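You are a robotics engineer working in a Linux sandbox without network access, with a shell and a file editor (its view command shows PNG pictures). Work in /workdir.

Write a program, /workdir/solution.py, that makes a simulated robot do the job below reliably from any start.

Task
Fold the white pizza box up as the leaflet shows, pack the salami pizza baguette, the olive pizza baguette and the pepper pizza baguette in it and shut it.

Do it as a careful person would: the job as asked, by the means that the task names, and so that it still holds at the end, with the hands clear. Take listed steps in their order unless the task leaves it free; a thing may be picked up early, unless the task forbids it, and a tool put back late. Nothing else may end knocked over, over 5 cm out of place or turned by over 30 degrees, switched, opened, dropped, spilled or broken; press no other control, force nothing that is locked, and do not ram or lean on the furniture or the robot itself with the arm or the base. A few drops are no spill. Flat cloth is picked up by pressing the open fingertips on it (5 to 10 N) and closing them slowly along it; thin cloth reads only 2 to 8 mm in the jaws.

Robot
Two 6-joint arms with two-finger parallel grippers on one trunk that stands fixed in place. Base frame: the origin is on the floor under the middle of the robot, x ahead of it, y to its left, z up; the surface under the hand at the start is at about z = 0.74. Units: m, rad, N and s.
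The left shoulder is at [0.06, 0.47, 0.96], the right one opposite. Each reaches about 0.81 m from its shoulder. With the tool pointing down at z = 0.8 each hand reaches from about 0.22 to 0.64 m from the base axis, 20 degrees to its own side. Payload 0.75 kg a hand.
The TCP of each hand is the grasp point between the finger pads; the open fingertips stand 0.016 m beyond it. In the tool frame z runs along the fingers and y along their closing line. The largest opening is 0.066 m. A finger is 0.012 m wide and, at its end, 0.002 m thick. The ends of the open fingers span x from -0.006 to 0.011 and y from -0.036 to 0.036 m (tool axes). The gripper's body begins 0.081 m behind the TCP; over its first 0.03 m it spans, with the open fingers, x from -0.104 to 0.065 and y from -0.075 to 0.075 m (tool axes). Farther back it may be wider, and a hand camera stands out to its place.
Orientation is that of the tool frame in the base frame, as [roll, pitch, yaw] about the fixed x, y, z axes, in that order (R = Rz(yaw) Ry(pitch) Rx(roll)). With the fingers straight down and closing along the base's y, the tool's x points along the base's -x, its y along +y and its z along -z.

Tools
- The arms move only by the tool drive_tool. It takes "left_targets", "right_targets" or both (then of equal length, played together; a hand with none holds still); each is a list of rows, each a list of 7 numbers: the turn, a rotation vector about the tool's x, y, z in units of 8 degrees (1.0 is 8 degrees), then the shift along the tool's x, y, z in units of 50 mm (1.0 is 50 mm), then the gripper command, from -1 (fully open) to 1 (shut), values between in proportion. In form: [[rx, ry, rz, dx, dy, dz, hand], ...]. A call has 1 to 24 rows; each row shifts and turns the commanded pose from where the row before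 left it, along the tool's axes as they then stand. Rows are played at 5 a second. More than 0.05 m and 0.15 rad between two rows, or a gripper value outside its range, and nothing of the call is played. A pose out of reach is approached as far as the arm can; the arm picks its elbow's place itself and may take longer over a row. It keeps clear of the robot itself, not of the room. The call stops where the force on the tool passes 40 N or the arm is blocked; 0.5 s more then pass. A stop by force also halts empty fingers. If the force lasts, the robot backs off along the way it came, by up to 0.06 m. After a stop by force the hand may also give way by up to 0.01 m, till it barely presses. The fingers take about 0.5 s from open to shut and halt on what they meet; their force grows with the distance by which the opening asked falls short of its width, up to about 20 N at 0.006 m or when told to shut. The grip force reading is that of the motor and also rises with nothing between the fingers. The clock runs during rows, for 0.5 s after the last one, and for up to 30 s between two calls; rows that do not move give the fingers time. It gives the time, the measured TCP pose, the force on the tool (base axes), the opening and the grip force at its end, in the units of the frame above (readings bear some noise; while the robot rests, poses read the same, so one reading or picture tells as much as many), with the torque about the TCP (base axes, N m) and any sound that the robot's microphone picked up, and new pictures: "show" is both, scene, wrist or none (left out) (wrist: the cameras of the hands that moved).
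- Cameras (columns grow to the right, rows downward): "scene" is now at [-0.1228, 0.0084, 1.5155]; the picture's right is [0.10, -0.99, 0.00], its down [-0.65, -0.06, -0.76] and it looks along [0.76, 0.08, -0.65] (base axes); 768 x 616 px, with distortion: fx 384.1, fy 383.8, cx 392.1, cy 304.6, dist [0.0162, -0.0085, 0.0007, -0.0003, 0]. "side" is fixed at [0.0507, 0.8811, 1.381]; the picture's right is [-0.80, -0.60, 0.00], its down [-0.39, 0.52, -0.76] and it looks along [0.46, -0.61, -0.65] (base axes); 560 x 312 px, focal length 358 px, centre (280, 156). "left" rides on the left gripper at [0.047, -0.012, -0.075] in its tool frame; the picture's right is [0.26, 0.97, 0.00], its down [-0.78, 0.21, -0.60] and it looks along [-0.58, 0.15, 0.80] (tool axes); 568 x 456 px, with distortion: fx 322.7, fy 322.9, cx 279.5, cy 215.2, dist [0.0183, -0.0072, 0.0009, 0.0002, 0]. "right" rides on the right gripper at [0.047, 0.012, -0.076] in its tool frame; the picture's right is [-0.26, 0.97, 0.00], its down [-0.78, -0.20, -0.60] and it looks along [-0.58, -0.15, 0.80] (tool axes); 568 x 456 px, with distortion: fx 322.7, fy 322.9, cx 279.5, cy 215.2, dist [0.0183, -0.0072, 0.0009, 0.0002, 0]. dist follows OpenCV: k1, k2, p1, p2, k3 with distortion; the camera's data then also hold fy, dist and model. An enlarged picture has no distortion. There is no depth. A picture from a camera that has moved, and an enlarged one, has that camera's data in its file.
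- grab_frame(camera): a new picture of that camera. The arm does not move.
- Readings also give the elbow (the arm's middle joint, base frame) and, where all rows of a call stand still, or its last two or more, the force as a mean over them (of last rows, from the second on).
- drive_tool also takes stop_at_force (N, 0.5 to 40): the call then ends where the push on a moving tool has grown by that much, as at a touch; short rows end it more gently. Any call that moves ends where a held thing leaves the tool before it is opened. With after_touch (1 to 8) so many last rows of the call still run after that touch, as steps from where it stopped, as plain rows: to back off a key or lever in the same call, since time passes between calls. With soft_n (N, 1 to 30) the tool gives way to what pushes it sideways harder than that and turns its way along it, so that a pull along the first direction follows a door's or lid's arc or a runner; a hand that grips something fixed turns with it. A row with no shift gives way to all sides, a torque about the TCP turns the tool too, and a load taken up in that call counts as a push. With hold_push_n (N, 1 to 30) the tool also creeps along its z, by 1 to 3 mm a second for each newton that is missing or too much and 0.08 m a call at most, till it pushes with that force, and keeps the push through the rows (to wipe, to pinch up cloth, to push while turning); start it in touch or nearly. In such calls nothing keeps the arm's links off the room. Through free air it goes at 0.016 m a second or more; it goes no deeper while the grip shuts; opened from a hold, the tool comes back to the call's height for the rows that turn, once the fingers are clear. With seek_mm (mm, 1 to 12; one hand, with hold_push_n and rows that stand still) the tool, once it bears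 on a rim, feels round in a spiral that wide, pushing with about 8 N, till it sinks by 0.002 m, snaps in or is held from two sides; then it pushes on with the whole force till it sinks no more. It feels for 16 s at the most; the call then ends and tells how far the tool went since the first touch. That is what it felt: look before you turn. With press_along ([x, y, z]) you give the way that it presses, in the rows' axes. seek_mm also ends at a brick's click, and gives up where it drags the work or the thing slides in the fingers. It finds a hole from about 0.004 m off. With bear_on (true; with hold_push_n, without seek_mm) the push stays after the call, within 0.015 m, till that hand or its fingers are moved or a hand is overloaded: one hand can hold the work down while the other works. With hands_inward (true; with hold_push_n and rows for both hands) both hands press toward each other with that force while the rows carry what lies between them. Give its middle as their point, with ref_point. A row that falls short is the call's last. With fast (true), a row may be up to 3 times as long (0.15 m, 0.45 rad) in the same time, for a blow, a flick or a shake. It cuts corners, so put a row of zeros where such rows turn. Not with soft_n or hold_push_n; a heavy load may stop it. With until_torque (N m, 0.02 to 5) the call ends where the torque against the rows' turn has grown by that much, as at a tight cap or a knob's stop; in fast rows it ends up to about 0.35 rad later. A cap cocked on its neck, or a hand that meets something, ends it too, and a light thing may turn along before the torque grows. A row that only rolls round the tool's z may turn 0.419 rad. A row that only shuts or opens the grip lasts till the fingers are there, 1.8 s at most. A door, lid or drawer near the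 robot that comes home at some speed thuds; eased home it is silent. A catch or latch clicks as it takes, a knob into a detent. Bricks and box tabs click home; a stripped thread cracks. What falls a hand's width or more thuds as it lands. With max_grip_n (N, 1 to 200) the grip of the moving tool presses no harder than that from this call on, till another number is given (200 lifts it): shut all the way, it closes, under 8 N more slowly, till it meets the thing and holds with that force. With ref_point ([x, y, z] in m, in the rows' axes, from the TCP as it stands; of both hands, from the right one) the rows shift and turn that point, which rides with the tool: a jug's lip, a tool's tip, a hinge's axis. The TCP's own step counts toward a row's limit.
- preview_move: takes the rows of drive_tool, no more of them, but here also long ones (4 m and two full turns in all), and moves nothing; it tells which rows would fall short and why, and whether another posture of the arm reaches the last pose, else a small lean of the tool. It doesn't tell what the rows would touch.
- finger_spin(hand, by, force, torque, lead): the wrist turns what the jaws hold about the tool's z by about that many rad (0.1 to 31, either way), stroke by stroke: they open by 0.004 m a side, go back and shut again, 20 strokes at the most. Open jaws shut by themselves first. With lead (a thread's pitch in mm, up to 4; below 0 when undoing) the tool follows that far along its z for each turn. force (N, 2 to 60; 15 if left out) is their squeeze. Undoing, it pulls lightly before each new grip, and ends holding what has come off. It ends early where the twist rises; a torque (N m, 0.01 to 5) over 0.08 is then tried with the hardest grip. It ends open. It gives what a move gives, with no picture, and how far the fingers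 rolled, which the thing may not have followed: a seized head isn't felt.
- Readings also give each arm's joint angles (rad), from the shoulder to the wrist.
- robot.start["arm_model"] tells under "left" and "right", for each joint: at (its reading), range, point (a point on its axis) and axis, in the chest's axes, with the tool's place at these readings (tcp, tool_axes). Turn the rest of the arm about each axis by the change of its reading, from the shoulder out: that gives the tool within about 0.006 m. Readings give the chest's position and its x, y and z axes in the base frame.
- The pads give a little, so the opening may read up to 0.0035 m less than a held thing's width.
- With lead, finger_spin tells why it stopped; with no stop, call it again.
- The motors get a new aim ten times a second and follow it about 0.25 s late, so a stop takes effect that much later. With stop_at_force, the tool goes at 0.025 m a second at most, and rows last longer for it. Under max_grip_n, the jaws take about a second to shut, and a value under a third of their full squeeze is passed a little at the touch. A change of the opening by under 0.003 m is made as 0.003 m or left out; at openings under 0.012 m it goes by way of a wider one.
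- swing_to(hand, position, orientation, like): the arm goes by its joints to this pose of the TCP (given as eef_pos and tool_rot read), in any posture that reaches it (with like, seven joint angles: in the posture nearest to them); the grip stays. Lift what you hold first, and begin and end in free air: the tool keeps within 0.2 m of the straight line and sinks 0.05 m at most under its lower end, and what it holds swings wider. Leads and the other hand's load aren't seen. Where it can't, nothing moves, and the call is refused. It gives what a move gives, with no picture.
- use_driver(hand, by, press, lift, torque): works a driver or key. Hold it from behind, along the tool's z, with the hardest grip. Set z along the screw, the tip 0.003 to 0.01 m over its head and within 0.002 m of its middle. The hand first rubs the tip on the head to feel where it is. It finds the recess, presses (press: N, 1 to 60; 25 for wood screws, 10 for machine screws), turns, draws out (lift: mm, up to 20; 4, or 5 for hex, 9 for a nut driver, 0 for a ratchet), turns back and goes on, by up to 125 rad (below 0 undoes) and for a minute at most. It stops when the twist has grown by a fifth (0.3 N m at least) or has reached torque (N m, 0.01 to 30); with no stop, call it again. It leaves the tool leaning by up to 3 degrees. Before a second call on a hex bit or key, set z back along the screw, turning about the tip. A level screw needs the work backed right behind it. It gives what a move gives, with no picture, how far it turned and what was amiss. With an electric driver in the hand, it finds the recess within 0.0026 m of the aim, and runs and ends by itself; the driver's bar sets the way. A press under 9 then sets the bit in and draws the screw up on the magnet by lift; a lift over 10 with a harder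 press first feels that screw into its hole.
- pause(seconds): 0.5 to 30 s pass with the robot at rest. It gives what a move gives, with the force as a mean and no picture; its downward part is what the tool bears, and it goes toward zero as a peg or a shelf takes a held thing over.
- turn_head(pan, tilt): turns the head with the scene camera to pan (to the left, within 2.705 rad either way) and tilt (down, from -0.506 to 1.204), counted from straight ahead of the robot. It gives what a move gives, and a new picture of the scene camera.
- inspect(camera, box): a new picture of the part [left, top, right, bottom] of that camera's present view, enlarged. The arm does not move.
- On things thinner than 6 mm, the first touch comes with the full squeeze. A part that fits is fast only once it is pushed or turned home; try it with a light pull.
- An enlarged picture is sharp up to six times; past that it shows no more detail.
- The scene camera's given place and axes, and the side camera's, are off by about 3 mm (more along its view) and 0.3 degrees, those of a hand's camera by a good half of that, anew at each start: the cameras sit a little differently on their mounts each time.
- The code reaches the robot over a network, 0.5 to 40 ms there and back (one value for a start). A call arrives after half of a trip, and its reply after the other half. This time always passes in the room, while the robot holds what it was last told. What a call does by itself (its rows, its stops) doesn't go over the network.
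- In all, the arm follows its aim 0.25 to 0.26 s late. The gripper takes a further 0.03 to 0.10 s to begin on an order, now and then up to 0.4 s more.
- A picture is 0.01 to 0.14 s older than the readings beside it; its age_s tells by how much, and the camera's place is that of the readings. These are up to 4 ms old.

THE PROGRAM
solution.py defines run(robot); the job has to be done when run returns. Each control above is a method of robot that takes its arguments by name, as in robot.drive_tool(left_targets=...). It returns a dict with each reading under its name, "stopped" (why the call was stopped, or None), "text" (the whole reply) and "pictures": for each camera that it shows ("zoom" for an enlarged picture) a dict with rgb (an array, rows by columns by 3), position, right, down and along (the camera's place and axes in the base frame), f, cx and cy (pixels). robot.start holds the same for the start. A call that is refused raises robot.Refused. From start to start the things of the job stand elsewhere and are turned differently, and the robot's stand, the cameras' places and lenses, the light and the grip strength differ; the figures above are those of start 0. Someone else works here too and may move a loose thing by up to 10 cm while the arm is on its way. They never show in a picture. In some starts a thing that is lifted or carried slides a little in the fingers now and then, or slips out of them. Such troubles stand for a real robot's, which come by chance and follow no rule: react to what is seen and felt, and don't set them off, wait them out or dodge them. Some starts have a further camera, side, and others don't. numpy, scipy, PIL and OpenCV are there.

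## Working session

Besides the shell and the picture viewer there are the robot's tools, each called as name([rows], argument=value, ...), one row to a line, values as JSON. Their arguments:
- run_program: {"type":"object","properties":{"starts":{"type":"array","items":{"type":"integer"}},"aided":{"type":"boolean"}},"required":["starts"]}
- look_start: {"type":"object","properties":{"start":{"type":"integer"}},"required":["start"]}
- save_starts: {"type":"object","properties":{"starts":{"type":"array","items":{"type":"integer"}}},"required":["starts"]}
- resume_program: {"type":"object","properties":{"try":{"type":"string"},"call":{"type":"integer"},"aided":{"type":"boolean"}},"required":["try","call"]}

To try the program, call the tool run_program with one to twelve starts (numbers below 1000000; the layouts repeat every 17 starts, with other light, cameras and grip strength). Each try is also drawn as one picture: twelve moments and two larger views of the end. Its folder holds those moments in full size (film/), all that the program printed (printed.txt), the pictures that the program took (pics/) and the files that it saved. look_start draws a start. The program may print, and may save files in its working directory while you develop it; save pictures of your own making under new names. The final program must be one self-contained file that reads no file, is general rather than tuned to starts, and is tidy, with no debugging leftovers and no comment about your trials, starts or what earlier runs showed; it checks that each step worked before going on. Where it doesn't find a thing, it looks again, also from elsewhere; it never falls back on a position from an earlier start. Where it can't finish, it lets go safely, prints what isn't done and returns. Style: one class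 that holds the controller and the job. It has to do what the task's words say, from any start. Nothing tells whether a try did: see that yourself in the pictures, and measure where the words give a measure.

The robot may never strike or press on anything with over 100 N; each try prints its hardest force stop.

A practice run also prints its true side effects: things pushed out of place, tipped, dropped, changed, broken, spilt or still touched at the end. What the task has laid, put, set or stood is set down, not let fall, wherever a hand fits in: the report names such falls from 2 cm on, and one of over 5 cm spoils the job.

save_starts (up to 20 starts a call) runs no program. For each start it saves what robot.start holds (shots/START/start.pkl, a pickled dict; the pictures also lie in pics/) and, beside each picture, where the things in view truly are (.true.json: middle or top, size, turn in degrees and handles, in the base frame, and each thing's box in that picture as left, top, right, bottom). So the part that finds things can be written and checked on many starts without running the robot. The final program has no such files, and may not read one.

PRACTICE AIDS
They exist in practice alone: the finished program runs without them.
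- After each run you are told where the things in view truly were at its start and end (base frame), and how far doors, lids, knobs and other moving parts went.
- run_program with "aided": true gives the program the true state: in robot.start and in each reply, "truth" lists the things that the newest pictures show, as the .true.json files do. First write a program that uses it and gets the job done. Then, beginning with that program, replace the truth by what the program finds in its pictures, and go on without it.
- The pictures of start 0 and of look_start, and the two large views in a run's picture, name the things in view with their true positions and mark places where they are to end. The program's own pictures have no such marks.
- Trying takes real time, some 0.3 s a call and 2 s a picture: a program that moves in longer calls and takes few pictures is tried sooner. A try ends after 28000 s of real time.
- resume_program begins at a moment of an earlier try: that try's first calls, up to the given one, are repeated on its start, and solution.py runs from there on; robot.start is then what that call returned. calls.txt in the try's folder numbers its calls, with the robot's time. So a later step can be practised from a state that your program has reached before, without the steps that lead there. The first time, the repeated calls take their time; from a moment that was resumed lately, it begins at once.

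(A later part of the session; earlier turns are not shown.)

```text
truly, parts that move: white pizza box left front ear turns from 90 (shut) to 0 (open) degrees: -0 at the start, -0.8 to 1 on the way, -0.8 at the end; white pizza box left side turns from 90 (shut) to 0 (open) degrees: 0 at the start, 0 to 134.5 on the way, 80 at the end; white pizza box front wall turns from 90 (shut) to 0 (open) degrees: -0 at the start, -0 to 0.9 on the way, 0.4 at the end; white pizza box wall top turns from 90 (shut) to 0 (open) degrees: -0 at the start, -0.1 to -0 on the way, -0 at the end; white pizza box inner wall turns from 90 (shut) to 0 (open) degrees: 0 at the start, 0 to 0 on the way, -0 at the end; white pizza box left back ear turns from 90 (shut) to 0 (open) degrees: 0 at the start, -1 to 0.3 on the way, -1 at the end; white pizza box right front ear turns from 90 (shut) to 0 (open) degrees: -0 at the start, -0.2 to 0.2 on the way, -0.2 at the end; white pizza box back wall turns from 90 (shut) to 0 (open) degrees: -0 at the start, -0.5 to 13.5 on the way, 0.5 at the end
Stopped: could not set the near side wall upright. Not done: set the near side wall upright, fold the ears in, lock the front wall, raise the lid, fold the near wing in, fold the far wing in, fold the flap in, let go of the box, pack the salami baguette, pack the olive baguette, pack the pepper baguette, put the tray back, shut the lid.

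start 58: the program ran to its end; ended at 561 s after 223 calls; force stops 0; side effects: none; picture: runs/067_start58/film.png
truly, at the start (base frame, m): white pizza box middle [0.522, 0.278, 0.741], turned -16.0 degrees; salami pizza baguette middle [0.427, -0.048, 0.754], turned -94.0 degrees; white pizza box inside top [0.522, 0.279, 0.743], turned -16.0 degrees; olive pizza baguette middle [0.507, -0.059, 0.754], turned -96.0 degrees; pepper pizza baguette middle [0.586, -0.07, 0.754], turned -98.0 degrees; white pizza box left front ear middle [0.36, 0.186, 0.741], turned to -0.0 degrees (shut 90.0, open 0.0); white pizza box left side middle [0.396, 0.313, 0.741], turned to 0.0 degrees (shut 90.0, open 0.0); white pizza box front wall middle [0.486, 0.151, 0.741], turned to -0.0 degrees (shut 90.0, open 0.0); white pizza box wall top middle [0.479, 0.125, 0.741], turned to -0.0 degrees (shut 90.0, open 0.0); white pizza box inner wall middle [0.471, 0.098, 0.741], turned to 0.0 degrees (shut 90.0, open 0.0); baking tray middle [0.507, -0.059, 0.746], turned -96.0 degrees; white pizza box left back ear middle [0.431, 0.439, 0.741], turned to 0.0 degrees (shut 90.0, open 0.0); white pizza box back wall middle [0.558, 0.404, 0.741], turned to -0.0 degrees (shut 90.0, open 0.0); white pizza box right front ear middle [0.612, 0.115, 0.741], turned to -0.0 degrees (shut 90.0, open 0.0); blue t-shirt middle [0.54, -0.345, 0.779], its own corners (two of the hem, then the upper outer ends) [[0.459, -0.34, 0.746], [0.535, -0.322, 0.745], [0.556, -0.443, 0.745], [0.479, -0.272, 0.747]], the middle of its top edge [0.632, -0.398, 0.746], 17% lying open; white pizza box right side middle [0.648, 0.242, 0.741], turned to 0.0 degrees (shut 90.0, open 0.0)
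truly, at the end (base frame, m): white pizza box middle [0.433, 0.291, 0.742], turned -1.0 degrees; salami pizza baguette middle [0.427, -0.048, 0.754], turned -94.0 degrees; white pizza box inside top [0.433, 0.292, 0.743], turned -1.0 degrees; olive pizza baguette middle [0.507, -0.059, 0.754], turned -96.0 degrees; pepper pizza baguette middle [0.586, -0.07, 0.754], turned -98.0 degrees; white pizza box left lid wing middle [0.316, 0.553, 0.742], turned to 0.1 degrees (shut 90.0, open 0.0); white pizza box left back ear middle [0.324, 0.423, 0.766], turned to 0.2 degrees (shut 90.0, open 0.0); white pizza box lid middle [0.437, 0.548, 0.741], turned to 0.1 degrees (shut 90.0, open 0.0); white pizza box lid flap middle [0.439, 0.669, 0.742], turned to 0.0 degrees (shut 90.0, open 0.0); white pizza box back wall middle [0.435, 0.422, 0.742], turned to -0.1 degrees (shut 90.0, open 0.0); white pizza box right lid wing middle [0.559, 0.549, 0.742], turned to 1.1 degrees (shut 90.0, open 0.0); white pizza box right back ear middle [0.546, 0.419, 0.766], turned to -0.2 degrees (shut 90.0, open 0.0); white pizza box left side middle [0.321, 0.293, 0.766], turned to 78.9 degrees (shut 90.0, open 0.0); blue t-shirt middle [0.54, -0.345, 0.779], its own corners (two of the hem, then the upper outer ends) [[0.459, -0.34, 0.746], [0.535, -0.322, 0.745], [0.556, -0.443, 0.745], [0.479, -0.272, 0.747]], the middle of its top edge [0.632, -0.398, 0.746], 17% lying open; white tub middle [0.531, -0.355, 0.777], turned -90.0 degrees
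truly, parts that move: white pizza box left front ear turns from 90 (shut) to 0 (open) degrees: -0 at the start, -0.8 to 1.5 on the way, 0.4 at the end; white pizza box left side turns from 90 (shut) to 0 (open) degrees: 0 at the start, 0 to 134.2 on the way, 78.9 at the end; white pizza box front wall turns from 90 (shut) to 0 (open) degrees: -0 at the start, -0 to 0.7 on the way, 0.4 at the end; white pizza box wall top turns from 90 (shut) to 0 (open) degrees: -0 at the start, -0.1 to -0 on the way, -0 at the end; white pizza box inner wall turns from 90 (shut) to 0 (open) degrees: 0 at the start, 0 to 0 on the way, -0 at the end; white pizza box left back ear turns from 90 (shut) to 0 (open) degrees: 0 at the start, -0.5 to 1 on the way, 0.2 at the end; white pizza box back wall turns from 90 (shut) to 0 (open) degrees: -0 at the start, -1 to 3.4 on the way, -0.1 at the end; white pizza box right front ear turns from 90 (shut) to 0 (open) degrees: -0 at the start, -0.6 to 0.2 on the way, -0.6 at the end
Stopped: could not raise the far side wall. Not done: raise the far side wall, set the near side wall upright, fold the ears in, lock the front wall, raise the lid, fold the near wing in, fold the far wing in, fold the flap in, let go of the box, pack the salami baguette, pack the olive baguette, pack the pepper baguette, put the tray back, shut the lid.

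start 59: the program ran to its end; ended at 419 s after 171 calls; force stops 0; side effects: none; picture: runs/067_start59/film.png
truly, at the start (base frame, m): white pizza box middle [0.473, 0.233, 0.741], turned 12.0 degrees; salami pizza baguette middle [0.404, -0.127, 0.754], turned -86.0 degrees; white pizza box inside top [0.472, 0.235, 0.743], turned 12.0 degrees; olive pizza baguette middle [0.484, -0.128, 0.754], turned -88.0 degrees; pepper pizza baguette middle [0.564, -0.129, 0.754], turned -90.0 degrees; white pizza box left side middle [0.345, 0.206, 0.741], turned to 0.0 degrees (shut 90.0, open 0.0); white pizza box left back ear middle [0.317, 0.334, 0.741], turned to 0.0 degrees (shut 90.0, open 0.0); white pizza box back wall middle [0.445, 0.362, 0.741], turned to -0.0 degrees (shut 90.0, open 0.0); white pizza box left front ear middle [0.372, 0.076, 0.741], turned to -0.0 degrees (shut 90.0, open 0.0); white pizza box front wall middle [0.5, 0.105, 0.741], turned to -0.0 degrees (shut 90.0, open 0.0); white pizza box wall top middle [0.506, 0.078, 0.741], turned to -0.0 degrees (shut 90.0, open 0.0); white pizza box right side middle [0.601, 0.261, 0.741], turned to 0.0 degrees (shut 90.0, open 0.0); white pizza box inner wall middle [0.512, 0.051, 0.741], turned to 0.0 degrees (shut 90.0, open 0.0); white pizza box left lid wing middle [0.3, 0.463, 0.741], turned to 0.0 degrees (shut 90.0, open 0.0); baking tray middle [0.484, -0.128, 0.746], turned -88.0 degrees; white pizza box right back ear middle [0.574, 0.388, 0.741], turned to 0.0 degrees (shut 90.0, open 0.0)
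truly, at the end (base frame, m): white pizza box middle [0.403, 0.209, 0.742], turned 1.0 degrees; salami pizza baguette middle [0.404, -0.127, 0.754], turned -86.0 degrees; white pizza box inside top [0.403, 0.211, 0.743], turned 1.0 degrees; olive pizza baguette middle [0.484, -0.128, 0.754], turned -88.0 degrees; pepper pizza baguette middle [0.564, -0.129, 0.754], turned -90.0 degrees; white pizza box lid flap middle [0.398, 0.588, 0.742], turned to 0.0 degrees (shut 90.0, open 0.0); white pizza box left lid wing middle [0.278, 0.468, 0.742], turned to 0.0 degrees (shut 90.0, open 0.0); white pizza box lid middle [0.4, 0.467, 0.741], turned to 0.1 degrees (shut 90.0, open 0.0); blue t-shirt middle [0.49, -0.395, 0.779], its own corners (two of the hem, then the upper outer ends) [[0.409, -0.39, 0.746], [0.485, -0.372, 0.745], [0.506, -0.493, 0.745], [0.429, -0.322, 0.747]], the middle of its top edge [0.582, -0.448, 0.746], 17% lying open; white tub middle [0.481, -0.405, 0.777], turned -90.0 degrees; white pizza box left back ear middle [0.29, 0.339, 0.766], turned to -0.8 degrees (shut 90.0, open 0.0); white pizza box right lid wing middle [0.521, 0.472, 0.742], turned to 1.2 degrees (shut 90.0, open 0.0); green shorts middle [0.477, 0.867, 0.777], its own corners (two of the hem, then the upper outer ends) [[0.425, 0.876, 0.745], [0.43, 0.759, 0.745], [0.538, 0.744, 0.747], [0.565, 0.894, 0.747]], the middle of its top edge [0.493, 0.789, 0.745], 18% lying open; white pizza box back wall middle [0.401, 0.341, 0.742], turned to -0.2 degrees (shut 90.0, open 0.0); red tub middle [0.476, 0.858, 0.777], turned -90.0 degrees
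truly, parts that move: white pizza box left side turns from 90 (shut) to 0 (open) degrees: 0 at the start, 0 to 134.7 on the way, 80.1 at the end; white pizza box left back ear turns from 90 (shut) to 0 (open) degrees: 0 at the start, -0.9 to 0.2 on the way, -0.8 at the end; white pizza box back wall turns from 90 (shut) to 0 (open) degrees: -0 at the start, -1 to 0.3 on the way, -0.2 at the end; white pizza box left front ear turns from 90 (shut) to 0 (open) degrees: -0 at the start, -0.9 to -0 on the way, -0.8 at the end; white pizza box front wall turns from 90 (shut) to 0 (open) degrees: -0 at the start, -0 to 0.7 on the way, 0.3 at the end; white pizza box wall top turns from 90 (shut) to 0 (open) degrees: -0 at the start, -0 to -0 on the way, -0 at the end; white pizza box right side turns from 90 (shut) to 0 (open) degrees: 0 at the start, 0 to 1.9 on the way, 1.3 at the end; white pizza box inner wall turns from 90 (shut) to 0 (open) degrees: 0 at the start, 0 to 0 on the way, -0 at the end
Stopped: could not raise the near side wall. Not done: raise the near side wall, raise the far side wall, set the near side wall upright, fold the ears in, lock the front wall, raise the lid, fold the near wing in, fold the far wing in, fold the flap in, let go of the box, pack the salami baguette, pack the olive baguette, pack the pepper baguette, put the tray back, shut the lid.

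start 60: the program ran to its end; ended at 1190 s after 523 calls; force stops 0; side effects: none; picture: runs/067_start60/film.png
truly, at the start (base frame, m): white pizza box middle [0.447, 0.224, 0.741], turned 11.0 degrees; salami pizza baguette middle [0.534, -0.117, 0.754], turned 91.0 degrees; white pizza box inside top [0.446, 0.226, 0.743], turned 11.0 degrees; olive pizza baguette middle [0.454, -0.112, 0.754], turned 89.0 degrees; pepper pizza baguette middle [0.374, -0.108, 0.754], turned 87.0 degrees; white pizza box left side middle [0.318, 0.199, 0.741], turned to 0.0 degrees (shut 90.0, open 0.0); white pizza box left back ear middle [0.293, 0.327, 0.741], turned to 0.0 degrees (shut 90.0, open 0.0); white pizza box back wall middle [0.421, 0.353, 0.741], turned to -0.0 degrees (shut 90.0, open 0.0); white pizza box left front ear middle [0.344, 0.069, 0.741], turned to 0.0 degrees (shut 90.0, open 0.0); white pizza box front wall middle [0.472, 0.096, 0.741], turned to -0.0 degrees (shut 90.0, open 0.0); white pizza box wall top middle [0.478, 0.068, 0.741], turned to -0.0 degrees (shut 90.0, open 0.0); baking tray middle [0.454, -0.112, 0.746], turned 89.0 degrees; white pizza box inner wall middle [0.483, 0.042, 0.741], turned to 0.0 degrees (shut 90.0, open 0.0); white pizza box right side middle [0.575, 0.25, 0.741], turned to 0.0 degrees (shut 90.0, open 0.0); white pizza box left lid wing middle [0.276, 0.456, 0.741], turned to 0.0 degrees (shut 90.0, open 0.0); white pizza box right back ear middle [0.549, 0.378, 0.741], turned to 0.0 degrees (shut 90.0, open 0.0)
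truly, at the end (base frame, m): white pizza box middle [0.401, 0.221, 0.741], turned -3.0 degrees; salami pizza baguette middle [0.534, -0.117, 0.754], turned 91.0 degrees; white pizza box inside top [0.401, 0.223, 0.743], turned -3.0 degrees; olive pizza baguette middle [0.454, -0.112, 0.754], turned 89.0 degrees; pepper pizza baguette middle [0.374, -0.108, 0.754], turned 87.0 degrees; white pizza box lid flap middle [0.422, 0.599, 0.742], turned to 1.1 degrees (shut 90.0, open 0.0); white pizza box left lid wing middle [0.294, 0.488, 0.742], turned to -0.0 degrees (shut 90.0, open 0.0); white pizza box lid middle [0.415, 0.478, 0.742], turned to -0.6 degrees (shut 90.0, open 0.0); blue t-shirt middle [0.49, -0.395, 0.779], its own corners (two of the hem, then the upper outer ends) [[0.409, -0.39, 0.746], [0.485, -0.372, 0.745], [0.506, -0.493, 0.745], [0.429, -0.322, 0.747]], the middle of its top edge [0.582, -0.448, 0.746], 17% lying open; white tub middle [0.481, -0.405, 0.777], turned -90.0 degrees; white pizza box left back ear middle [0.323, 0.331, 0.77], turned to 84.1 degrees (shut 90.0, open 0.0); white pizza box right lid wing middle [0.536, 0.474, 0.742], turned to 0.7 degrees (shut 90.0, open 0.0); green shorts middle [0.477, 0.867, 0.777], its own corners (two of the hem, then the upper outer ends) [[0.425, 0.876, 0.745], [0.43, 0.759, 0.745], [0.538, 0.744, 0.747], [0.565, 0.894, 0.747]], the middle of its top edge [0.493, 0.789, 0.745], 18% lying open; white pizza box back wall middle [0.408, 0.352, 0.742], turned to 0.5 degrees (shut 90.0, open 0.0); red tub middle [0.476, 0.858, 0.777], turned -90.0 degrees
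truly, parts that move: white pizza box left side turns from 90 (shut) to 0 (open) degrees: 0 at the start, 0 to 134.3 on the way, 80.2 at the end; white pizza box left back ear turns from 90 (shut) to 0 (open) degrees: 0 at the start, -1.4 to 149.5 on the way, 84.1 at the end; white pizza box back wall turns from 90 (shut) to 0 (open) degrees: -0 at the start, -2.4 to 13.2 on the way, 0.5 at the end; white pizza box left front ear turns from 90 (shut) to 0 (open) degrees: 0 at the start, -0.7 to 147.5 on the way, 87.7 at the end; white pizza box front wall turns from 90 (shut) to 0 (open) degrees: -0 at the start, -1.2 to 91.4 on the way, 51.8 at the end; white pizza box wall top turns from 90 (shut) to 0 (open) degrees: -0 at the start, -0.2 to 64.9 on the way, 32.2 at the end; white pizza box inner wall turns from 90 (shut) to 0 (open) degrees: 0 at the start, 0 to 121 on the way, 63.2 at the end; white pizza box right side turns from 90 (shut) to 0 (open) degrees: 0 at the start, 0 to 134.2 on the way, 80 at the end
Trying to lock the front wall: the arm was stopped: stopped in row 5 (left hand): the held thing left the tool; the commanded pose is now the measured one.
Trying to lock the front wall: the front wall has fallen back.
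Trying to lock the front wall: the left arm finds no free way.
Trying to lock the front wall: the left arm finds no free way.
Trying to lock the front wall: the left arm finds no free way.
Stopped: could not lock the front wall. Not done: lock the front wall, raise the lid, fold the near wing in, fold the far wing in, fold the flap in, let go of the box, pack the salami baguette, pack the olive baguette, pack the pepper baguette, put the tray back, shut the lid.

start 61: the program ran to its end; ended at 507 s after 209 calls; force stops 1, the hardest at 46 N; side effects: none; picture: runs/067_start61/film.png
truly, at the start (base frame, m): white pizza box middle [0.466, 0.331, 0.741], turned -5.0 degrees; salami pizza baguette middle [0.556, -0.006, 0.754], turned 103.0 degrees; white pizza box inside top [0.466, 0.332, 0.743], turned -5.0 degrees; olive pizza baguette middle [0.477, -0.018, 0.754], turned 101.0 degrees; pepper pizza baguette middle [0.398, -0.03, 0.754], turned 99.0 degrees; white pizza box left front ear middle [0.325, 0.209, 0.741], turned to -0.0 degrees (shut 90.0, open 0.0); white pizza box front wall middle [0.456, 0.2, 0.741], turned to -0.0 degrees (shut 90.0, open 0.0); white pizza box wall top middle [0.453, 0.172, 0.741], turned to -0.0 degrees (shut 90.0, open 0.0); white pizza box left side middle [0.335, 0.341, 0.741], turned to 0.0 degrees (shut 90.0, open 0.0); white pizza box inner wall middle [0.451, 0.145, 0.741], turned to 0.0 degrees (shut 90.0, open 0.0); white pizza box right front ear middle [0.586, 0.188, 0.741], turned to -0.0 degrees (shut 90.0, open 0.0); white pizza box right side middle [0.597, 0.32, 0.741], turned to 0.0 degrees (shut 90.0, open 0.0); white pizza box left back ear middle [0.346, 0.471, 0.741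], turned to 0.0 degrees (shut 90.0, open 0.0); white pizza box back wall middle [0.477, 0.461, 0.741], turned to -0.0 degrees (shut 90.0, open 0.0); baking tray middle [0.477, -0.018, 0.746], turned 101.0 degrees; white tub middle [0.481, -0.305, 0.777], turned -90.0 degrees
truly, at the end (base frame, m): white pizza box middle [0.372, 0.351, 0.742], turned 8.0 degrees; salami pizza baguette middle [0.556, -0.006, 0.754], turned 103.0 degrees; white pizza box inside top [0.372, 0.353, 0.743], turned 8.0 degrees; olive pizza baguette middle [0.477, -0.018, 0.754], turned 101.0 degrees; pepper pizza baguette middle [0.398, -0.03, 0.754], turned 99.0 degrees; white pizza box lid middle [0.335, 0.606, 0.742], turned to -0.2 degrees (shut 90.0, open 0.0); white pizza box left lid wing middle [0.214, 0.591, 0.742], turned to 0.1 degrees (shut 90.0, open 0.0); white pizza box left back ear middle [0.243, 0.464, 0.766], turned to -0.0 degrees (shut 90.0, open 0.0); white pizza box lid flap middle [0.317, 0.726, 0.741], turned to 0.0 degrees (shut 90.0, open 0.0); white pizza box back wall middle [0.353, 0.481, 0.742], turned to 0.2 degrees (shut 90.0, open 0.0); white pizza box right lid wing middle [0.454, 0.627, 0.742], turned to 1.1 degrees (shut 90.0, open 0.0); white pizza box right back ear middle [0.466, 0.497, 0.765], turned to -0.8 degrees (shut 90.0, open 0.0); white pizza box left side middle [0.262, 0.335, 0.766], turned to 79.3 degrees (shut 90.0, open 0.0); white pizza box right side middle [0.484, 0.368, 0.765], turned to 73.4 degrees (shut 90.0, open 0.0)
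truly, parts that move: white pizza box left front ear turns from 90 (shut) to 0 (open) degrees: -0 at the start, -1.5 to 0.5 on the way, 0.2 at the end; white pizza box front wall turns from 90 (shut) to 0 (open) degrees: -0 at the start, -0 to 0.9 on the way, -0 at the end; white pizza box wall top turns from 90 (shut) to 0 (open) degrees: -0 at the start, -0 to -0 on the way, -0 at the end; white pizza box left side turns from 90 (shut) to 0 (open) degrees: 0 at the start, 0 to 134.5 on the way, 79.3 at the end; white pizza box inner wall turns from 90 (shut) to 0 (open) degrees: 0 at the start, 0 to 0 on the way, -0 at the end; white pizza box right front ear turns from 90 (shut) to 0 (open) degrees: -0 at the start, -0.8 to 0.8 on the way, -0.8 at the end; white pizza box right side turns from 90 (shut) to 0 (open) degrees: 0 at the start, 0 to 134.5 on the way, 73.4 at the end; white pizza box left back ear turns from 90 (shut) to 0 (open) degrees: 0 at the start, -0.6 to 0.7 on the way, -0 at the end
Trying to raise the far side wall: the arm was stopped: stopped in row 14 (left hand): the force on the tool passed its limit at 46 N (the readings are from after the stop); the commanded pose is now the measured one.
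Trying to raise the far side wall: the arm was stopped: out of reach.
Stopped: could not raise the far side wall. Not done: raise the far side wall, set the near side wall upright, fold the ears in, lock the front wall, raise the lid, fold the near wing in, fold the far wing in, fold the flap in, let go of the box, pack the salami baguette, pack the olive baguette, pack the pepper baguette, put the tray back, shut the lid.
```

```bash
cd /workdir && cat lg.py; for r in 45 54 58 59; do echo "=== $r"; grep -E "LOOK|MISS|== |raise_side|roll_wall|crease_wall|tip_blank|text" runs/067_start$r/log.txt | cut -c1-170 | sed -n '6,70p' | grep -v "box .* |$" | head -42; done
```

```text
import sys,re
run=sys.argv[1];a=int(sys.argv[2]) if len(sys.argv)>2 else 0;b=int(sys.argv[3]) if len(sys.argv)>3 else 9999;mode=sys.argv[4] if len(sys.argv)>4 else 'a'
L=[l.rstrip() for l in open('runs/%s/log.txt'%run)];prev=None;out=[]
for l in L:
    m=re.match(r' *(\d+) +(\d+) (.*)',l)
    if not m: out.append(l);continue
    n=int(m[1]);t=m[3].strip()
    if not a<=n<=b: continue
    if mode=='s' and not re.match(r'==|--|MISS|text|CHECK|LOOK.*(!!|FAIL)|HAND.*FAIL|back_off|[a-z_]*(side|ear|front|lid|wing|flap|tray|blank|pack|arrange)\b',t): continue
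    if mode=='m' and t[0]=='.': continue
    t=re.sub(r'\s+',' ',t).replace('[ ','[').replace('. ',' ').replace('.]',']').replace(' ]',']')
    if t.startswith('HAND'): t=t.split(' joints')[0]
    t=re.sub(r' \(\d+\.\ds\)','',t)
    if mode!='v' and re.match(r' [lr] 1 at',t) and out and re.match(r'\d+  [lr] 1 at',out[-1]): out.pop()
    out.append('%d %s'%(n,t[:250]))
print('\n'.join(out))
=== 45
  18    32   LOOK ok 1.00 (0.2s) box [456. 216.] -2.1 err [-6.9 -2.5] 0.1 | 
  24    47   LOOK ok 0.99 (0.2s) box [456. 216.] -2.1 err [-6.7 -2.4] 0.1 | 
  27    52   LOOK ok 0.99 (0.2s) box [457. 217.] -2.0 err [-6.5 -1.4] 0.1 | 
  31    63  == 1 raise the near side wall
  31    63  raise_side near
  33    67     LOOK ok 0.99 (0.2s) box [457. 217.] -2.0 err [-6.5 -1.4] 0.1 | 
  43    82    LOOK ok 0.99 (0.2s) box [427. 208.] -1.3 err [-6.7 -1.5] -0.3 | 
  45    87    LOOK ok 1.00 (0.2s) box [427. 208.] -1.3 err [-6.3 -1.7] 0.1 | 
  50   105   roll_wall near 0.0422 -13
  52   112       text: stopped in row 5 (left hand): the held thing left the tool; the commanded pose is now the measured one ['stopped in row 5 (left hand): the held thi
  61   143    LOOK ok 1.00 (0.5s) box [439. 212.] 0.9 err [-6.8 -1.6] -0.1 |NS 33/? 
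  61   143  raise_side near
  63   148    LOOK ok 0.99 (0.2s) box [439. 212.] 0.9 err [-6.8 -1.6] -0.0 |NS 32/33 
  68   158     text: stopped in row 13 (left hand): the held thing left the tool; the commanded pose is now the measured one ['stopped in row 13 (left hand): the held thi
  69   159   crease_wall near 0.0384
  88   209    LOOK ok 0.88 (0.5s) box [402. 208.] 0.1 err [-6.4 -1.8] 0.1 |NS 79/? 
  89   211  == 2 raise the far side wall
  89   211  raise_side far
  89   211   tip_blank
  93   221      LOOK ok 0.88 (0.2s) box [402. 209.] 0.1 err [-6.4 -1.5] -0.0 |NS 79/80 
 102   234     LOOK ok 0.91 (0.2s) box [401. 208.] -0.2 err [-5.8 -1.5] 0.1 |NS 82/82 
 119   270    LOOK ok 0.90 (0.4s) box [402. 207.] -1.0 err [-6.2 -1.7] 0.0 |NS 79/? FS 19/? 
 121   276    LOOK ok 0.89 (0.2s) box [402. 207.] -1.0 err [-6.2 -1.5] -0.0 |NS 79/80 FS 18/21 
 129   287   roll_wall far 0.0429 0
 139   324    LOOK ok 0.88 (0.4s) box [403. 207.] -1.1 err [-6.2 -1.3] -0.1 |NS 79/? FS 25/? 
 139   324  raise_side far
 141   330    LOOK ok 0.88 (0.2s) box [403. 207.] -1.1 err [-6.2 -1.4] -0.1 |NS 79/80 FS 24/27 
 148   341   crease_wall far 0.0425
 151   343  MISS the left hand doesn't hold the card < check_pinch < crease_wall < raise_side
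 152   345     text: None ["left hand out of reach, approached as far as the arm can: row 1 (row 1: the arm can't take that pose from this posture; short by 0.0 m and 0.0
 157   354    LOOK ok 0.93 (6.9s) box [373. 212.] -1.8 err [-4.9 -1. ] 0.2 |NS 77/? FS 26/? 
 158   354    LOOK ok 0.98 (0.2s) box [372. 212.] -1.8 err [-5.7 -1.2] 0.2 |NS 79/? FS 26/? 
 158   354  raise_side far
 161   368      LOOK ok 0.97 (0.2s) box [372. 212.] -1.8 err [-6.1 -1.4] -0.1 |NS 79/79 FS 26/30 
 172   386    LOOK ok 0.87 (0.2s) box [404. 206.] -0.5 err [-5.1 -1.7] 0.5 |NS 79/? FS 26/? 
 174   391    LOOK ok 0.88 (0.2s) box [404. 206.] -0.5 err [-5.7 -1.4] -0.0 |NS 79/80 FS 26/30 
 179   401     text: stopped in row 14 (left hand): the held thing left the tool; the commanded pose is now the measured one ['stopped in row 14 (left hand): the held thi
 179   401   crease_wall far 0.0444
 196   451    LOOK ok 0.83 (0.5s) box [404. 206.] -0.5 err [-5.3 -1.4] 0.5 |NS 79/? FS 79/? 
 196   451  raise_side far
 198   456    LOOK ok 0.87 (0.2s) box [404. 206.] -0.5 err [-5.9 -1.4] 0.0 |NS 78/79 FS 79/78 
 203   467   crease_wall far 0.0442
=== 54
  19    33   LOOK ok 0.98 (0.2s) box [457. 187.] -12.3 err [-2.1  0.9] 0.3 | 
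  25    48   LOOK ok 0.99 (0.2s) box [457. 187.] -12.3 err [-1.7  0.8] 0.3 | 
  28    53   LOOK ok 0.96 (0.2s) box [458. 187.] -12.3 err [-1.4  1.5] 0.3 | 
  32    63  == 1 raise the near side wall
  32    63  raise_side near
  34    67     LOOK ok 0.99 (0.2s) box [458. 187.] -12.3 err [-1.4  1.4] 0.3 | 
  44    82    LOOK ok 1.00 (0.3s) box [417. 198.] -12.3 err [-0.9  0.9] 0.7 | 
  46    88    LOOK ok 1.00 (0.2s) box [417. 198.] -12.4 err [-1.3  1.3] 0.4 | 
  51   106   roll_wall near 0.0521 -13
  61   143    LOOK ok 0.99 (0.5s) box [429. 195.] -11.1 err [-1.2  1.2] 0.9 |NS 32/? 
  61   143  raise_side near
  63   148    LOOK ok 1.00 (0.3s) box [429. 195.] -11.1 err [-1.4  1.6] 0.3 |NS 32/33 
  69   159   crease_wall near 0.0548
  88   209    LOOK ok 0.97 (0.5s) box [402. 199.] 0.3 err [-1.9  1.2] 0.3 |NS 79/? 
  89   211  == 2 raise the far side wall
  89   211  raise_side far
  89   211   tip_blank
  92   220      LOOK ok 0.96 (0.2s) box [402. 199.] 0.3 err [-1.6  1.5] 0.3 |NS 79/80 
 101   233     LOOK ok 0.96 (0.2s) box [402. 199.] 0.3 err [-1.6  1.4] 0.4 |NS 81/82 
 120   270    LOOK ok 0.97 (0.6s) box [403. 198.] -0.3 err [-1.4  1.2] 0.7 |NS 79/? FS 18/? 
 122   276    LOOK ok 0.97 (0.2s) box [403. 198.] -0.3 err [-1.8  1.5] 0.4 |NS 79/80 FS 18/20 
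 130   287   roll_wall far 0.0515 0
 140   325    LOOK ok 0.97 (0.5s) box [403. 197.] 1.9 err [-2.4  1.4] -0.1 |NS 79/? FS 38/? 
 140   325  raise_side far
 142   330    LOOK ok 0.94 (0.3s) box [403. 197.] 1.9 err [-2.   1.4] 0.2 |NS 79/80 FS 37/41 
 148   341     text: stopped in row 14 (left hand): the held thing left the tool; the commanded pose is now the measured one ['stopped in row 14 (left hand): the held thi
 148   341   crease_wall far 0.0534
 165   389    LOOK ok 0.95 (0.5s) box [402. 202.] 1.9 err [-2.4  1.3] -0.1 |NS 79/? FS 80/? 
 166   390  == 3 set the near side wall upright
 166   390  raise_side near
 168   396    LOOK ok 0.94 (0.2s) box [402. 202.] 2.0 err [-2.   1.5] 0.3 |NS 78/79 FS 80/80 
 174   407   crease_wall near 0.0484
 191   455    LOOK ok 0.95 (0.5s) box [402. 201.] 2.2 err [-2.2  1.6] 0.2 |NS 79/? FS 80/? 
 191   455  raise_side near
 193   461    LOOK ok 0.94 (0.2s) box [402. 201.] 2.2 err [-2.   1.6] 0.4 |NS 79/80 FS 80/79 
 199   472   crease_wall near 0.0491
 216   520    LOOK ok 0.96 (0.4s) box [402. 203.] 2.5 err [-1.6  1.7] 0.5 |NS 79/? FS 80/? 
 216   520  raise_side near
 218   526    LOOK ok 0.94 (0.2s) box [402. 203.] 2.5 err [-2.1  1.7] 0.3 |NS 79/80 FS 79/79 
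 223   536   crease_wall near 0.047
 240   584    LOOK ok 0.96 (0.5s) box [404. 204.] 2.8 err [-1.5  1.4] 0.8 |NS 79/? FS 79/? 
 240   584  raise_side near
=== 58
  18    33   LOOK ok 1.00 (0.2s) box [521. 284.] -15.4 err [-1.1  6. ] 0.4 | 
  24    48   LOOK ok 0.99 (0.2s) box [521. 283.] -15.4 err [-0.9  5.4] 0.4 | 
  27    53   LOOK ok 0.95 (0.2s) box [520. 282.] -15.5 err [-1.3  3.8] 0.3 | 
  31    63  == 1 raise the near side wall
  31    63  raise_side near
  33    67     LOOK ok 0.99 (0.2s) box [521. 282.] -15.5 err [-1.3  3.8] 0.3 | 
  46    85    LOOK ok 0.99 (0.2s) box [485. 289.] -15.7 err [-1.4  3.8] 0.2 | 
  48    90    LOOK ok 0.97 (0.2s) box [485. 289.] -15.7 err [-1.5  3.7] 0.3 | 
  53   108   roll_wall near -0.0389 -13
  62   145    LOOK ok 0.99 (0.4s) box [493. 290.] -13.9 err [-1.9  3.6] 0.3 |NS 32/33 
  62   145  raise_side near
  64   151    LOOK ok 0.92 (0.2s) box [493. 289.] -13.9 err [-1.8  3.7] 0.2 |NS 32/33 
  70   162     text: stopped in row 14 (left hand): the held thing left the tool; the commanded pose is now the measured one ['stopped in row 14 (left hand): the held thi
  70   162   crease_wall near -0.0395
  88   213    LOOK ok 0.98 (0.5s) box [422. 290.] 0.4 err [-1.7  3.6] 0.3 |NS 79/80 
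  89   214  == 2 raise the far side wall
  89   214  raise_side far
  89   214   tip_blank
  93   225      LOOK ok 0.93 (0.2s) box [422. 290.] 0.4 err [-1.7  3.8] 0.4 |NS 79/80 
 100   236     LOOK ok 0.97 (0.3s) box [421. 290.] 0.3 err [-1.3  3.8] 0.3 |NS 82/82 
 118   273    LOOK ok 0.98 (0.6s) box [422. 290.] -0.1 err [-1.6  4. ] 0.2 |NS 79/80 FS 13/? 
 120   279    LOOK ok 0.97 (0.2s) box [422. 290.] -0.1 err [-1.6  4.1] 0.2 |NS 79/80 FS 13/15 
 128   290   roll_wall far -0.0397 0
 138   328    LOOK ok 0.97 (0.4s) box [426. 288.] 0.5 err [-1.7  3.9] 0.1 |NS 79/80 FS 11/? 
 138   328  raise_side far
 140   335    LOOK ok 0.97 (0.2s) box [426. 288.] 0.5 err [-1.6  4.1] 0.2 |NS 79/80 FS 10/12 
 147   346   roll_wall far -0.0376 0
 157   384    LOOK ok 0.97 (0.6s) box [428. 287.] 1.0 err [-1.6  3.8] 0.3 |NS 79/79 FS 10/? 
 157   384  raise_side far
 159   390    LOOK ok 0.98 (0.3s) box [428. 287.] 1.0 err [-1.7  3.6] 0.2 |NS 79/79 FS 10/11 
 166   400   roll_wall far -0.037 0
 176   439    LOOK ok 0.98 (0.4s) box [425. 290.] 0.3 err [-2.1  3.9] 0.3 |NS 79/79 FS 17/? 
 176   439  raise_side far
 178   444    LOOK ok 0.98 (0.2s) box [425. 290.] 0.2 err [-2.   3.8] 0.2 |NS 79/79 FS 17/18 
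 186   456   roll_wall far -0.04 0
 196   494    LOOK ok 0.97 (0.5s) box [430. 291.] -0.7 err [-2.4  3.8] 0.1 |NS 80/79 FS 37/? 
 196   494  raise_side far
 198   500    LOOK ok 0.98 (0.2s) box [430. 291.] -0.7 err [-2.4  3.7] 0.1 |NS 80/79 FS 37/37 
 206   512     text: stopped in row 14 (left hand): the held thing left the tool; the commanded pose is now the measured one ['stopped in row 14 (left hand): the held thi
 206   512   crease_wall far -0.0411
 223   561    LOOK ok 0.97 (0.5s) box [430. 294.] -0.8 err [-2.5  3.7] 0.1 |NS 79/79 FS 79/? 
=== 59
  20    37   LOOK ok 0.99 (0.2s) box [474. 228.] 11.9 err [ 0.7 -4.8] -0.2 | 
  24    45   LOOK ok 0.99 (0.3s) box [474. 229.] 11.9 err [ 0.6 -4.6] -0.1 | 
  30    60   LOOK ok 0.99 (0.2s) box [474. 228.] 11.9 err [ 0.7 -4.8] -0.2 | 
  33    65   LOOK ok 0.99 (0.2s) box [473. 229.] 12.0 err [ 0.4 -4.2] -0.1 | 
  37    75  == 1 raise the near side wall
  37    75  raise_side near
  39    79     LOOK ok 0.99 (0.2s) box [474. 229.] 12.0 err [ 0.5 -3.7] -0.1 | 
  49    95    LOOK ok 0.99 (0.2s) box [431. 199.] 11.9 err [ 0.3 -3.4] -0.1 | 
  51   100    LOOK ok 0.98 (0.2s) box [431. 199.] 11.9 err [ 0.3 -3.5] -0.0 | 
  56   118   roll_wall near 0.0515 -13
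  66   156    LOOK ok 0.99 (0.4s) box [441. 199.] 12.3 err [ 0.7 -4. ] 0.3 |NS 32/? 
  66   156  raise_side near
  68   162    LOOK ok 0.99 (0.1s) box [441. 199.] 12.3 err [ 0.3 -4. ] -0.2 |NS 32/32 
  74   173   crease_wall near 0.051
  93   223    LOOK ok 0.99 (0.4s) box [403. 201.] 0.2 err [ 0.8 -3.8] 0.2 |NS 71/? NB 3/-1 
  93   223  raise_side near
  95   229    LOOK ok 0.99 (0.2s) box [403. 201.] 0.2 err [ 0.2 -3.9] -0.1 |NS 71/80!! NB 3/-1 
 101   239   crease_wall near 0.0486
 118   287    LOOK ok 0.99 (0.4s) box [403. 202.] 0.2 err [ 1.  -3.8] 0.2 |NS 67/? NB 6/-1!! 
 118   287  raise_side near
 120   293    LOOK ok 0.99 (0.2s) box [403. 202.] 0.2 err [ 0.4 -4. ] -0.1 |NS 67/80!! NB 6/-1!! 
 128   305   crease_wall near 0.0475
 145   353    LOOK ok 0.99 (0.5s) box [403. 205.] 0.3 err [ 0.8 -3.7] 0.3 |NS 66/? NB 7/-1!! 
 145   353  raise_side near
 147   359    LOOK ok 0.99 (0.2s) box [403. 205.] 0.3 err [ 0.3 -3.7] -0.1 |NS 66/80!! NB 7/-1!! 
 154   371   crease_wall near 0.045
 171   419    LOOK ok 0.99 (0.5s) box [403. 206.] 0.6 err [-0.  -3.5] -0.4 |NS 68/? NB 6/-1 
```

```bash
cd /workdir && sed -n '/def roll_wall/,/Step 3/p' src_ctx11/d_fold.py; python3 lg.py 067_start54 61 89 a | cut -c1-200; python3 lg.py 066_start46 0 140 a | sed -n '/crease_side/,/LOOK ok.*NS 8/p' | head -50 | cut -c1-200
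```

```text
    def roll_wall(self, side):
        """With one finger on the bottom, the other hooks a wall's edge and rolls the wall up."""
        arm, wall, sense = self.left, f"{side} side", SIDES[side]
        if side == "near":
            self.attempt("bring the blank to the table's edge",
                         lambda: (np.abs(self.way_to_edge()) < (0.007, 0.02, 1)).all(), self.drag_blank)
        else:
            self.attempt("lift the far wall off the table", lambda: self.angle(wall) > 9, self.tip_blank)

        def pose(lean, width, opening, lift=0.0):
            tool = Ry(-sense * lean) @ JAWS_X
            return (*by_finger(-sense, vec(sense * 0.101, y, 0.008 + lift), tool, width)[:2], opening)

        (first, last), y, start = ROLL[side], self.wall_spot(), self.angle(wall)
        span = 0.004 + WALL * cosd(start - first)
        self.approach(arm, pose(first, 0.06, 0.06), pose(first, 0.06, 0.06, 0.065))
        self.press_down(arm, 6)
        squeeze = [pose(first, max(opening, span), opening) for opening in steps(0.06, span - 0.008, 0.0042)]
        self.follow(arm, squeeze + squeeze[-1:] * 2, hold_push_n=6, max_grip_n=8)
        width = self.width(arm)
        self.follow(arm, [pose(lean, width, arm.opening) for lean in steps(first, last, 2.4)], hold_push_n=6)
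        self.follow(arm, [pose(last - 17, width, OPEN, 0.01)], max_grip_n=200)
        self.regain(arm)
        self.follow(arm, [pose(0, width, OPEN, 0.06)])
        self.clear_view(arm, {wall: (start + last - first) / 2.1})

    def crease_side(self, side):
        """Close the jaws round a wall so that it stands up between them, and crease it."""
        arm, wall, sense = self.left, f"{side} side", SIDES[side]
        if self.angle(wall) < 30:
            raise RuntimeError(f"the {wall} has stayed low")
        y, depth, start = self.wall_spot(), 0.022, self.angle(wall) if self.angle(wall) > 60 else 39

        def scooping(opening):
            angle = max(start, heading((max(opening - CARD, 0), depth)))
            edge = self.on_panel(wall, vec(sense * 0.156, y, 0), {wall: angle})[0]
            edge[0] += sense * max(0, opening - 0.026) / 3
            point = by_finger(sense, edge, JAWS_X, max(opening, CARD), depth)[0]
            return point, JAWS_X, opening * (opening > 0.012)

        def bent(angle):
            spot = sense * (0.156 - depth), y
            return moved(self.grip_on(wall, spot, 90 + 90 * sense, {wall: angle}, sense > 0), (0, 0, 0.002))

        self.approach(arm, scooping(0.05))
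        openings = *steps(0.05, 0.026, 0.006), *steps(0.026, 0.002, 0.003), 0, 0
        self.follow(arm, [scooping(opening) for opening in openings])
        self.pinch(arm)
        if not self.stands_at(self.folding_place(), 0.01):
            self.carry(self.folding_place(), [arm], [bent(90)])
        self.crease(arm, bent, 90, 144, 86, 30)
        self.let_go(arm)
        self.clear_view(arm, {wall: 84})

    def raise_side(self, side):
        """Card springs back by half, so a flat wall is rolled twice before the jaws can take it."""
        wall = f"{side} side"
        if self.angle(wall) < 60:
            self.attempt(f"start the {wall} wall", lambda: self.angle(wall) > 22, partial(self.roll_wall, side))
            self.roll_wall(side)
        self.crease_side(side)

    # ---- Step 3: the ears ----
61 LOOK ok 0.99 box [429 195] -11.1 err [-1.2 1.2] 0.9 |NS 32/?
61 raise_side near
61 approach left [-130 55 8] [-130 55 73]
62  l 21 at [-129.1 54.3 74.9] off [0.9 -0.5 1.9] 0.3° w 59.9/60 F [2 -2 4]
63 LOOK ok 1.00 box [429 195] -11.1 err [-1.4 1.6] 0.3 |NS 32/33
64 HAND left ok 0.99 tip moved [0 -0.3 0]
65  l 1 at [-129.8 53.6 74.1] off [0.2 -1.2 1.1] 0.3° w 59.9/60 F [2 -2 5]
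66  l 6 at [-129.4 53.9 9.4] off [0.6 -0.9 1.4] 0.4° w 59.9/60 F [2 -1 4]
67  l 1 at [-129.7 55.5 7.7] off [0.3 0.8 -0.3] 0.2° w 59.9/60 F [2 -0 3]
67 press_down left 10
68  l 10 at [-130 55.3 2.4] off [-0 0.6 -5.6] 0.2° w 59.9/60 F [-0 -0 13] hold_push_n
69  l 14 at [-114.1 55.2 2.3] off [-6.6 0.5 -5.7] 0.4° w 13.7/13 F [-11 4 11] hold_push_n max_grip_n
69 crease_wall near 0.0548
71  l 4 at [-105.2 54 11] off [1.3 -0.7 1] 0.2° w 2.0/0 F [-3 1 -6]
72 film true box [431 192] -11.4 NS86
72 carry [402 200]
73  l 6 at [-139.4 30.5 10.3] off [2.8 -2.1 0.3] 0.7° w 2.0/0 F [8 -5 -3]
74 film true box [405 194] -1.1 NS86
74 crease left 90 144 86 30
75  l 14 at [-96.9 51.8 10.1] off [4.3 -3 2.8] 1.5° w 2.3/0 F [-11 3 12]
76 film true box [412 194] -0.3 NS133
80  l 15 at [-106.2 54.2 10.1] off [0.7 -0.6 0.1] 0.3° w 1.8/0 F [7 -5 -5]
81 film true box [404 198] 0.0 NS84
81 let_go left
82  l 3 at [-106.1 53.7 10.5] off [0.9 -1.1 0.5] 0.3° w 25.7/26 F [6 -5 -5] max_grip_n
83 film true box [404 198] 0.0 NS80
84  l 3 at [-110.8 52.1 84.7] off [1.4 -2.7 -0.1] 0.1° w 25.7/26 F [-1 1 -6]
85 film true box [404 198] 0.0 NS80
86  l 21 at [-102.7 412.9 312.4] off [-1.8 -1 2.2] 0.4° w 28.8/30 F [1 -1 -6]
88 LOOK ok 0.97 box [402 199] 0.3 err [-1.9 1.2] 0.3 |NS 79/?
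89 CHECKPOINT 2 call 89
89 == 2 raise the far side wall
89 raise_side far
89 restore_blank
89 -- -1 lift the far wall off the table
89 tip_blank
89 restore_blank
89 take right [-109 -128 19] 0.04
89 approach right [-109 -128 19]
94 crease_side near
94 approach left [-128 60 11]
95  l 24 at [-126.3 62.1 65.5] off [1.7 2.1 -0.1] 0.1° w 51.0/50 F [1 -0 3]
96 LOOK ok 0.99 box [450 90] -0.3 err [-0.8 1.4] 0.2 |NS 42/43
97 HAND left ok 0.98 tip moved [0.1 0 0]
98  l 1 at [-126.9 62.1 64.4] off [1 2.1 -1.3] 0.2° w 51.0/50 F [0 -1 3]
99  l 5 at [-127.8 60.3 10.7] off [0.2 0.3 0] 0.4° w 51.0/50 F [1 -1 3]
100  l 15 at [-103.5 59.4 29.9] off [1.5 -0.6 0.9] 0.5° w 2.3/0 F [-7 6 2]
100 pinch left
100 carry [402 88]
101  l 7 at [-151.7 57 31.9] off [3.3 0.5 0.9] 0.4° w 2.3/0 F [6 -7 -3]
101 crease left 90 144 86 30
102  l 14 at [-83.5 60.1 20.4] off [0.7 0.1 0.7] 0.6° w 2.9/0 F [-11 7 6]
106  l 15 at [-108.5 60.7 32] off [-0 0.7 1] 0.2° w 2.1/0 F [6 -7 -5]
106 let_go left
107  l 3 at [-108.9 60.6 32] off [-0.5 0.6 1.1] 0.2° w 26.0/26 F [4 -5 -5] max_grip_n
108  l 3 at [-113.3 59.1 91.4] off [-0.7 -0.9 0.6] 0.2° w 26.0/26 F [0 -0 -6]
110  l 25 at [-89.1 509.3 311.6] off [0.6 -1.5 1.7] 0.4° w 29.1/30 F [4 1 -3]
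112 LOOK ok 0.90 box [401 90] -0.1 err [-0.2 1.7] -0.1 |NS 82/?
```

```bash
cd /workdir && ls runs/067_start54 runs/067_start54/film | head -40; grep -h "film.*NS1[34]" runs/06*/log.txt | sed 's/.*true box//' | awk '{print $4,$5}' | sort | uniq -c | head -20; grep -rl "on the way" runs | head -3; for r in 45 47 48 49 50 51 52 54 58 59 60 61; do grep -B1 -E "film.*(NS|FS)1[34]" runs/067_start$r/log.txt | cut -c12-150 | tr -s ' ' | paste - - | head -2; done
```

```text
runs/067_start54:
calls.txt
ck_210.6_0.3096_-0.6022.pkl
ck_390.4_0.3098_-0.6066.pkl
ck_63.0_0.3096_-0.6030.pkl
film
film.png
log.txt
pics
printed.txt
rec.pkl
solution.py

runs/067_start54/film:
00_0s.png
01_20s.png
02_47s.png
03_88s.png
04_124s.png
05_159s.png
06_209s.png
07_261s.png
08_333s.png
09_472s.png
10_592s.png
11_714s.png
      1 NS131 
      1 NS132 
      2 NS133 
     10 NS133 FS79
      1 NS133 FS80
     10 NS134 
      1 NS134 FS2
     10 NS134 FS79
      1 NS134 FS80
      1 NS14 
 . l 14 at [-96.1 35. 11.7] off [ 5.2 -3.4 4.4] 1.4° w 2.1/0 F [-11. 4. 13.] 	 film true box [418. 207.] 0.3 NS134 FS2
	 . l 14 at [102.4 43.5 11.2] off [ 1.1 -0.9 3.9] 0.6° w 6.4/0 F [-3. 4. 24.] 
 . l 14 at [-97. -24.2 11.3] off [ 4.2 -1.8 4. ] 1.6° w 2.0/0 F [-13. 5. 10.] 	 film true box [434. 268.] 0.0 NS134
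	 . l 14 at [103.9 -22.3 15.8] off [ 2.7 -2.2 8.5] 0.5° w 2.2/0 F [-2. 2. 28.] 
 . l 14 at [-96.4 57.1 12.3] off [ 4.8 -2.9 4.9] 1.7° w 2.4/0 F [-12. 4. 12.] 	 film true box [411. 186.] -0.8 NS134
	 . l 14 at [102.9 57.6 16.7] off [0. 0. 0.] 0.0° w 2.9/0 F [-2. 2. 8.] 
 . l 14 at [-96.8 -24.1 11.7] off [ 4.5 -3.1 4.4] 1.3° w 4.7/0 F [-12. 5. 12.] 	 film true box [411. 265.] 0.1 NS132
	 . l 14 at [102.8 -24.7 15.8] off [ 1.5 -2.9 8.5] 0.6° w 2.5/0 F [-6. 3. 38.] 
 . l 14 at [-96.1 50.4 11.5] off [ 5.1 -2.9 4.2] 1.5° w 1.9/0 F [-11. 4. 12.] 	 film true box [409. 201.] 0.4 NS134
	 . l 14 at [102.3 46.7 15.2] off [ 1.1 -1.3 7.9] 0.4° w 2.2/0 F [-6. 8. 37.] 
 . l 14 at [-97.8 12.1 10.6] off [ 3.4 -1.3 3.3] 1.2° w 2.2/0 F [-10. 5. 10.] 	 film true box [436. 236.] 0.0 NS134
	 . l 14 at [108.4 0.9 20.8] off [ 7.1 -7.6 13.5] 1.7° w 2.6/0 F [-1. -2. 14.] 
 . l 14 at [-95.2 -49. 11.8] off [ 6. -2.8 4.5] 1.4° w 2.5/0 F [-12. 4. 13.] 	 film true box [412. 297.] 0.9 NS134
	 . l 14 at [104.2 -49.3 16.9] off [ 3. -2.8 9.6] 0.5° w 2.2/0 F [-4. 4. 38.] 
 . l 14 at [-96.9 51.8 10.1] off [ 4.3 -3. 2.8] 1.5° w 2.3/0 F [-11. 3. 12.] 	 film true box [412. 194.] -0.3 NS133
	 . l 14 at [103.3 49.4 15.8] off [ 2.1 -4. 8.5] 0.6° w 2.5/0 F [ 0. -2. 29.] 
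 . l 14 at [-97. -41.6 10.6] off [ 4.3 -2.1 3.3] 1.7° w 4.1/0 F [-8. 3. 8.] 	 film true box [433. 283.] -0.4 NS131
	 . l 14 at [103.4 -43.7 13.8] off [ 2.2 -2.6 6.4] 0.7° w 3.1/0 F [-4. 2. 28.] 
 . l 14 at [-95.2 48.8 11.3] off [ 6.1 -2.2 4. ] 1.4° w 2.2/0 F [-10. 3. 12.] 	 film true box [411. 203.] 0.4 NS134
	 . l 14 at [-96.1 46.4 11.2] off [ 5.1 -2.2 3.8] 1.5° w 2.0/0 F [-10. 4. 11.] 
 . l 14 at [-97.2 26.3 11.5] off [ 4.1 -2.8 4.1] 1.5° w 2.7/0 F [-11. 4. 12.] 	 film true box [408. 217.] 0.4 NS133
	 . l 14 at [103.7 29.3 15.7] off [ 2.4 -0.9 8.4] 0.2° w 2.5/0 F [-4. 5. 36.] 
 . l 14 at [-96.4 -77.3 11.8] off [ 4.8 -2.3 4.5] 1.5° w 2.0/0 F [-10. 4. 11.] 	 film true box [414. 330.] -0.5 NS134
	 . l 14 at [102.1 -81.8 17.6] off [0. 0. 0.] 0.0° w 2.4/0 F [-1. -0. 10.] 
```

```bash
cd /workdir && for r in runs/066_start*; do grep -oE "NS [0-9]+/[0-9]+ FS [0-9]+/(7|8)[0-9]" $r/log.txt | head -1; done | paste - - - -; grep -n "film" runs/067_start54/log.txt | head -3; cat fl.sh; sed -n '74,82p' runs/067_start54/calls.txt | cut -c1-150; ls runs/067_start54/pics | sed -n '20,50p' | grep png | tr '\n' ' '
```

```text
NS 81/82 FS 85/85	NS 84/83 FS 84/84	NS 81/81 FS 84/83	NS 84/83 FS 84/85
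NS 83/83 FS 84/84	NS 82/82 FS 85/84	NS 82/83 FS 85/85	NS 84/83 FS 85/85
NS 82/82 FS 84/85	NS 82/82 FS 85/84		
76:  72   161       film true box [431. 192.] -11.4 NS86
79:  74   163        film true box [405. 194.] -1.1 NS86
82:  76   166        film true box [412. 194.] -0.3 NS133
#!/bin/bash
# fl.sh run from to : moves with film truth on one line
python3 lg.py $1 $2 $3 a | sed 's/film true box//; s/ NS[0-9]* FS.*IW[0-9]*//; s/ NB[0-9]* .*IW[0-9]*//' | grep -v "HAND" | cut -c1-${4:-105} | awk '{ if ($2=="l"||$2=="r"||$2=="LOOK") printf "\n%s", $0; else printf " | %s", $0 }' | cut -c1-${5:-165}; echo
74 163.1 s inspect
75 166.5 s drive_tool
76 166.5 s inspect
77 177.0 s pause
78 187.5 s pause
79 198.1 s pause
80 201.6 s drive_tool
81 201.6 s inspect
82 202.9 s drive_tool
015_zoom.png 016_left.png 019_zoom.png 020_left.png 024_zoom.png 025_left.png 032_zoom.png 033_right.png 036_zoom.png 037_right.png 044_zoom.png 045_left.png 056_zoom.png 059_zoom.png 060_left.png 079_zoom.png 
```

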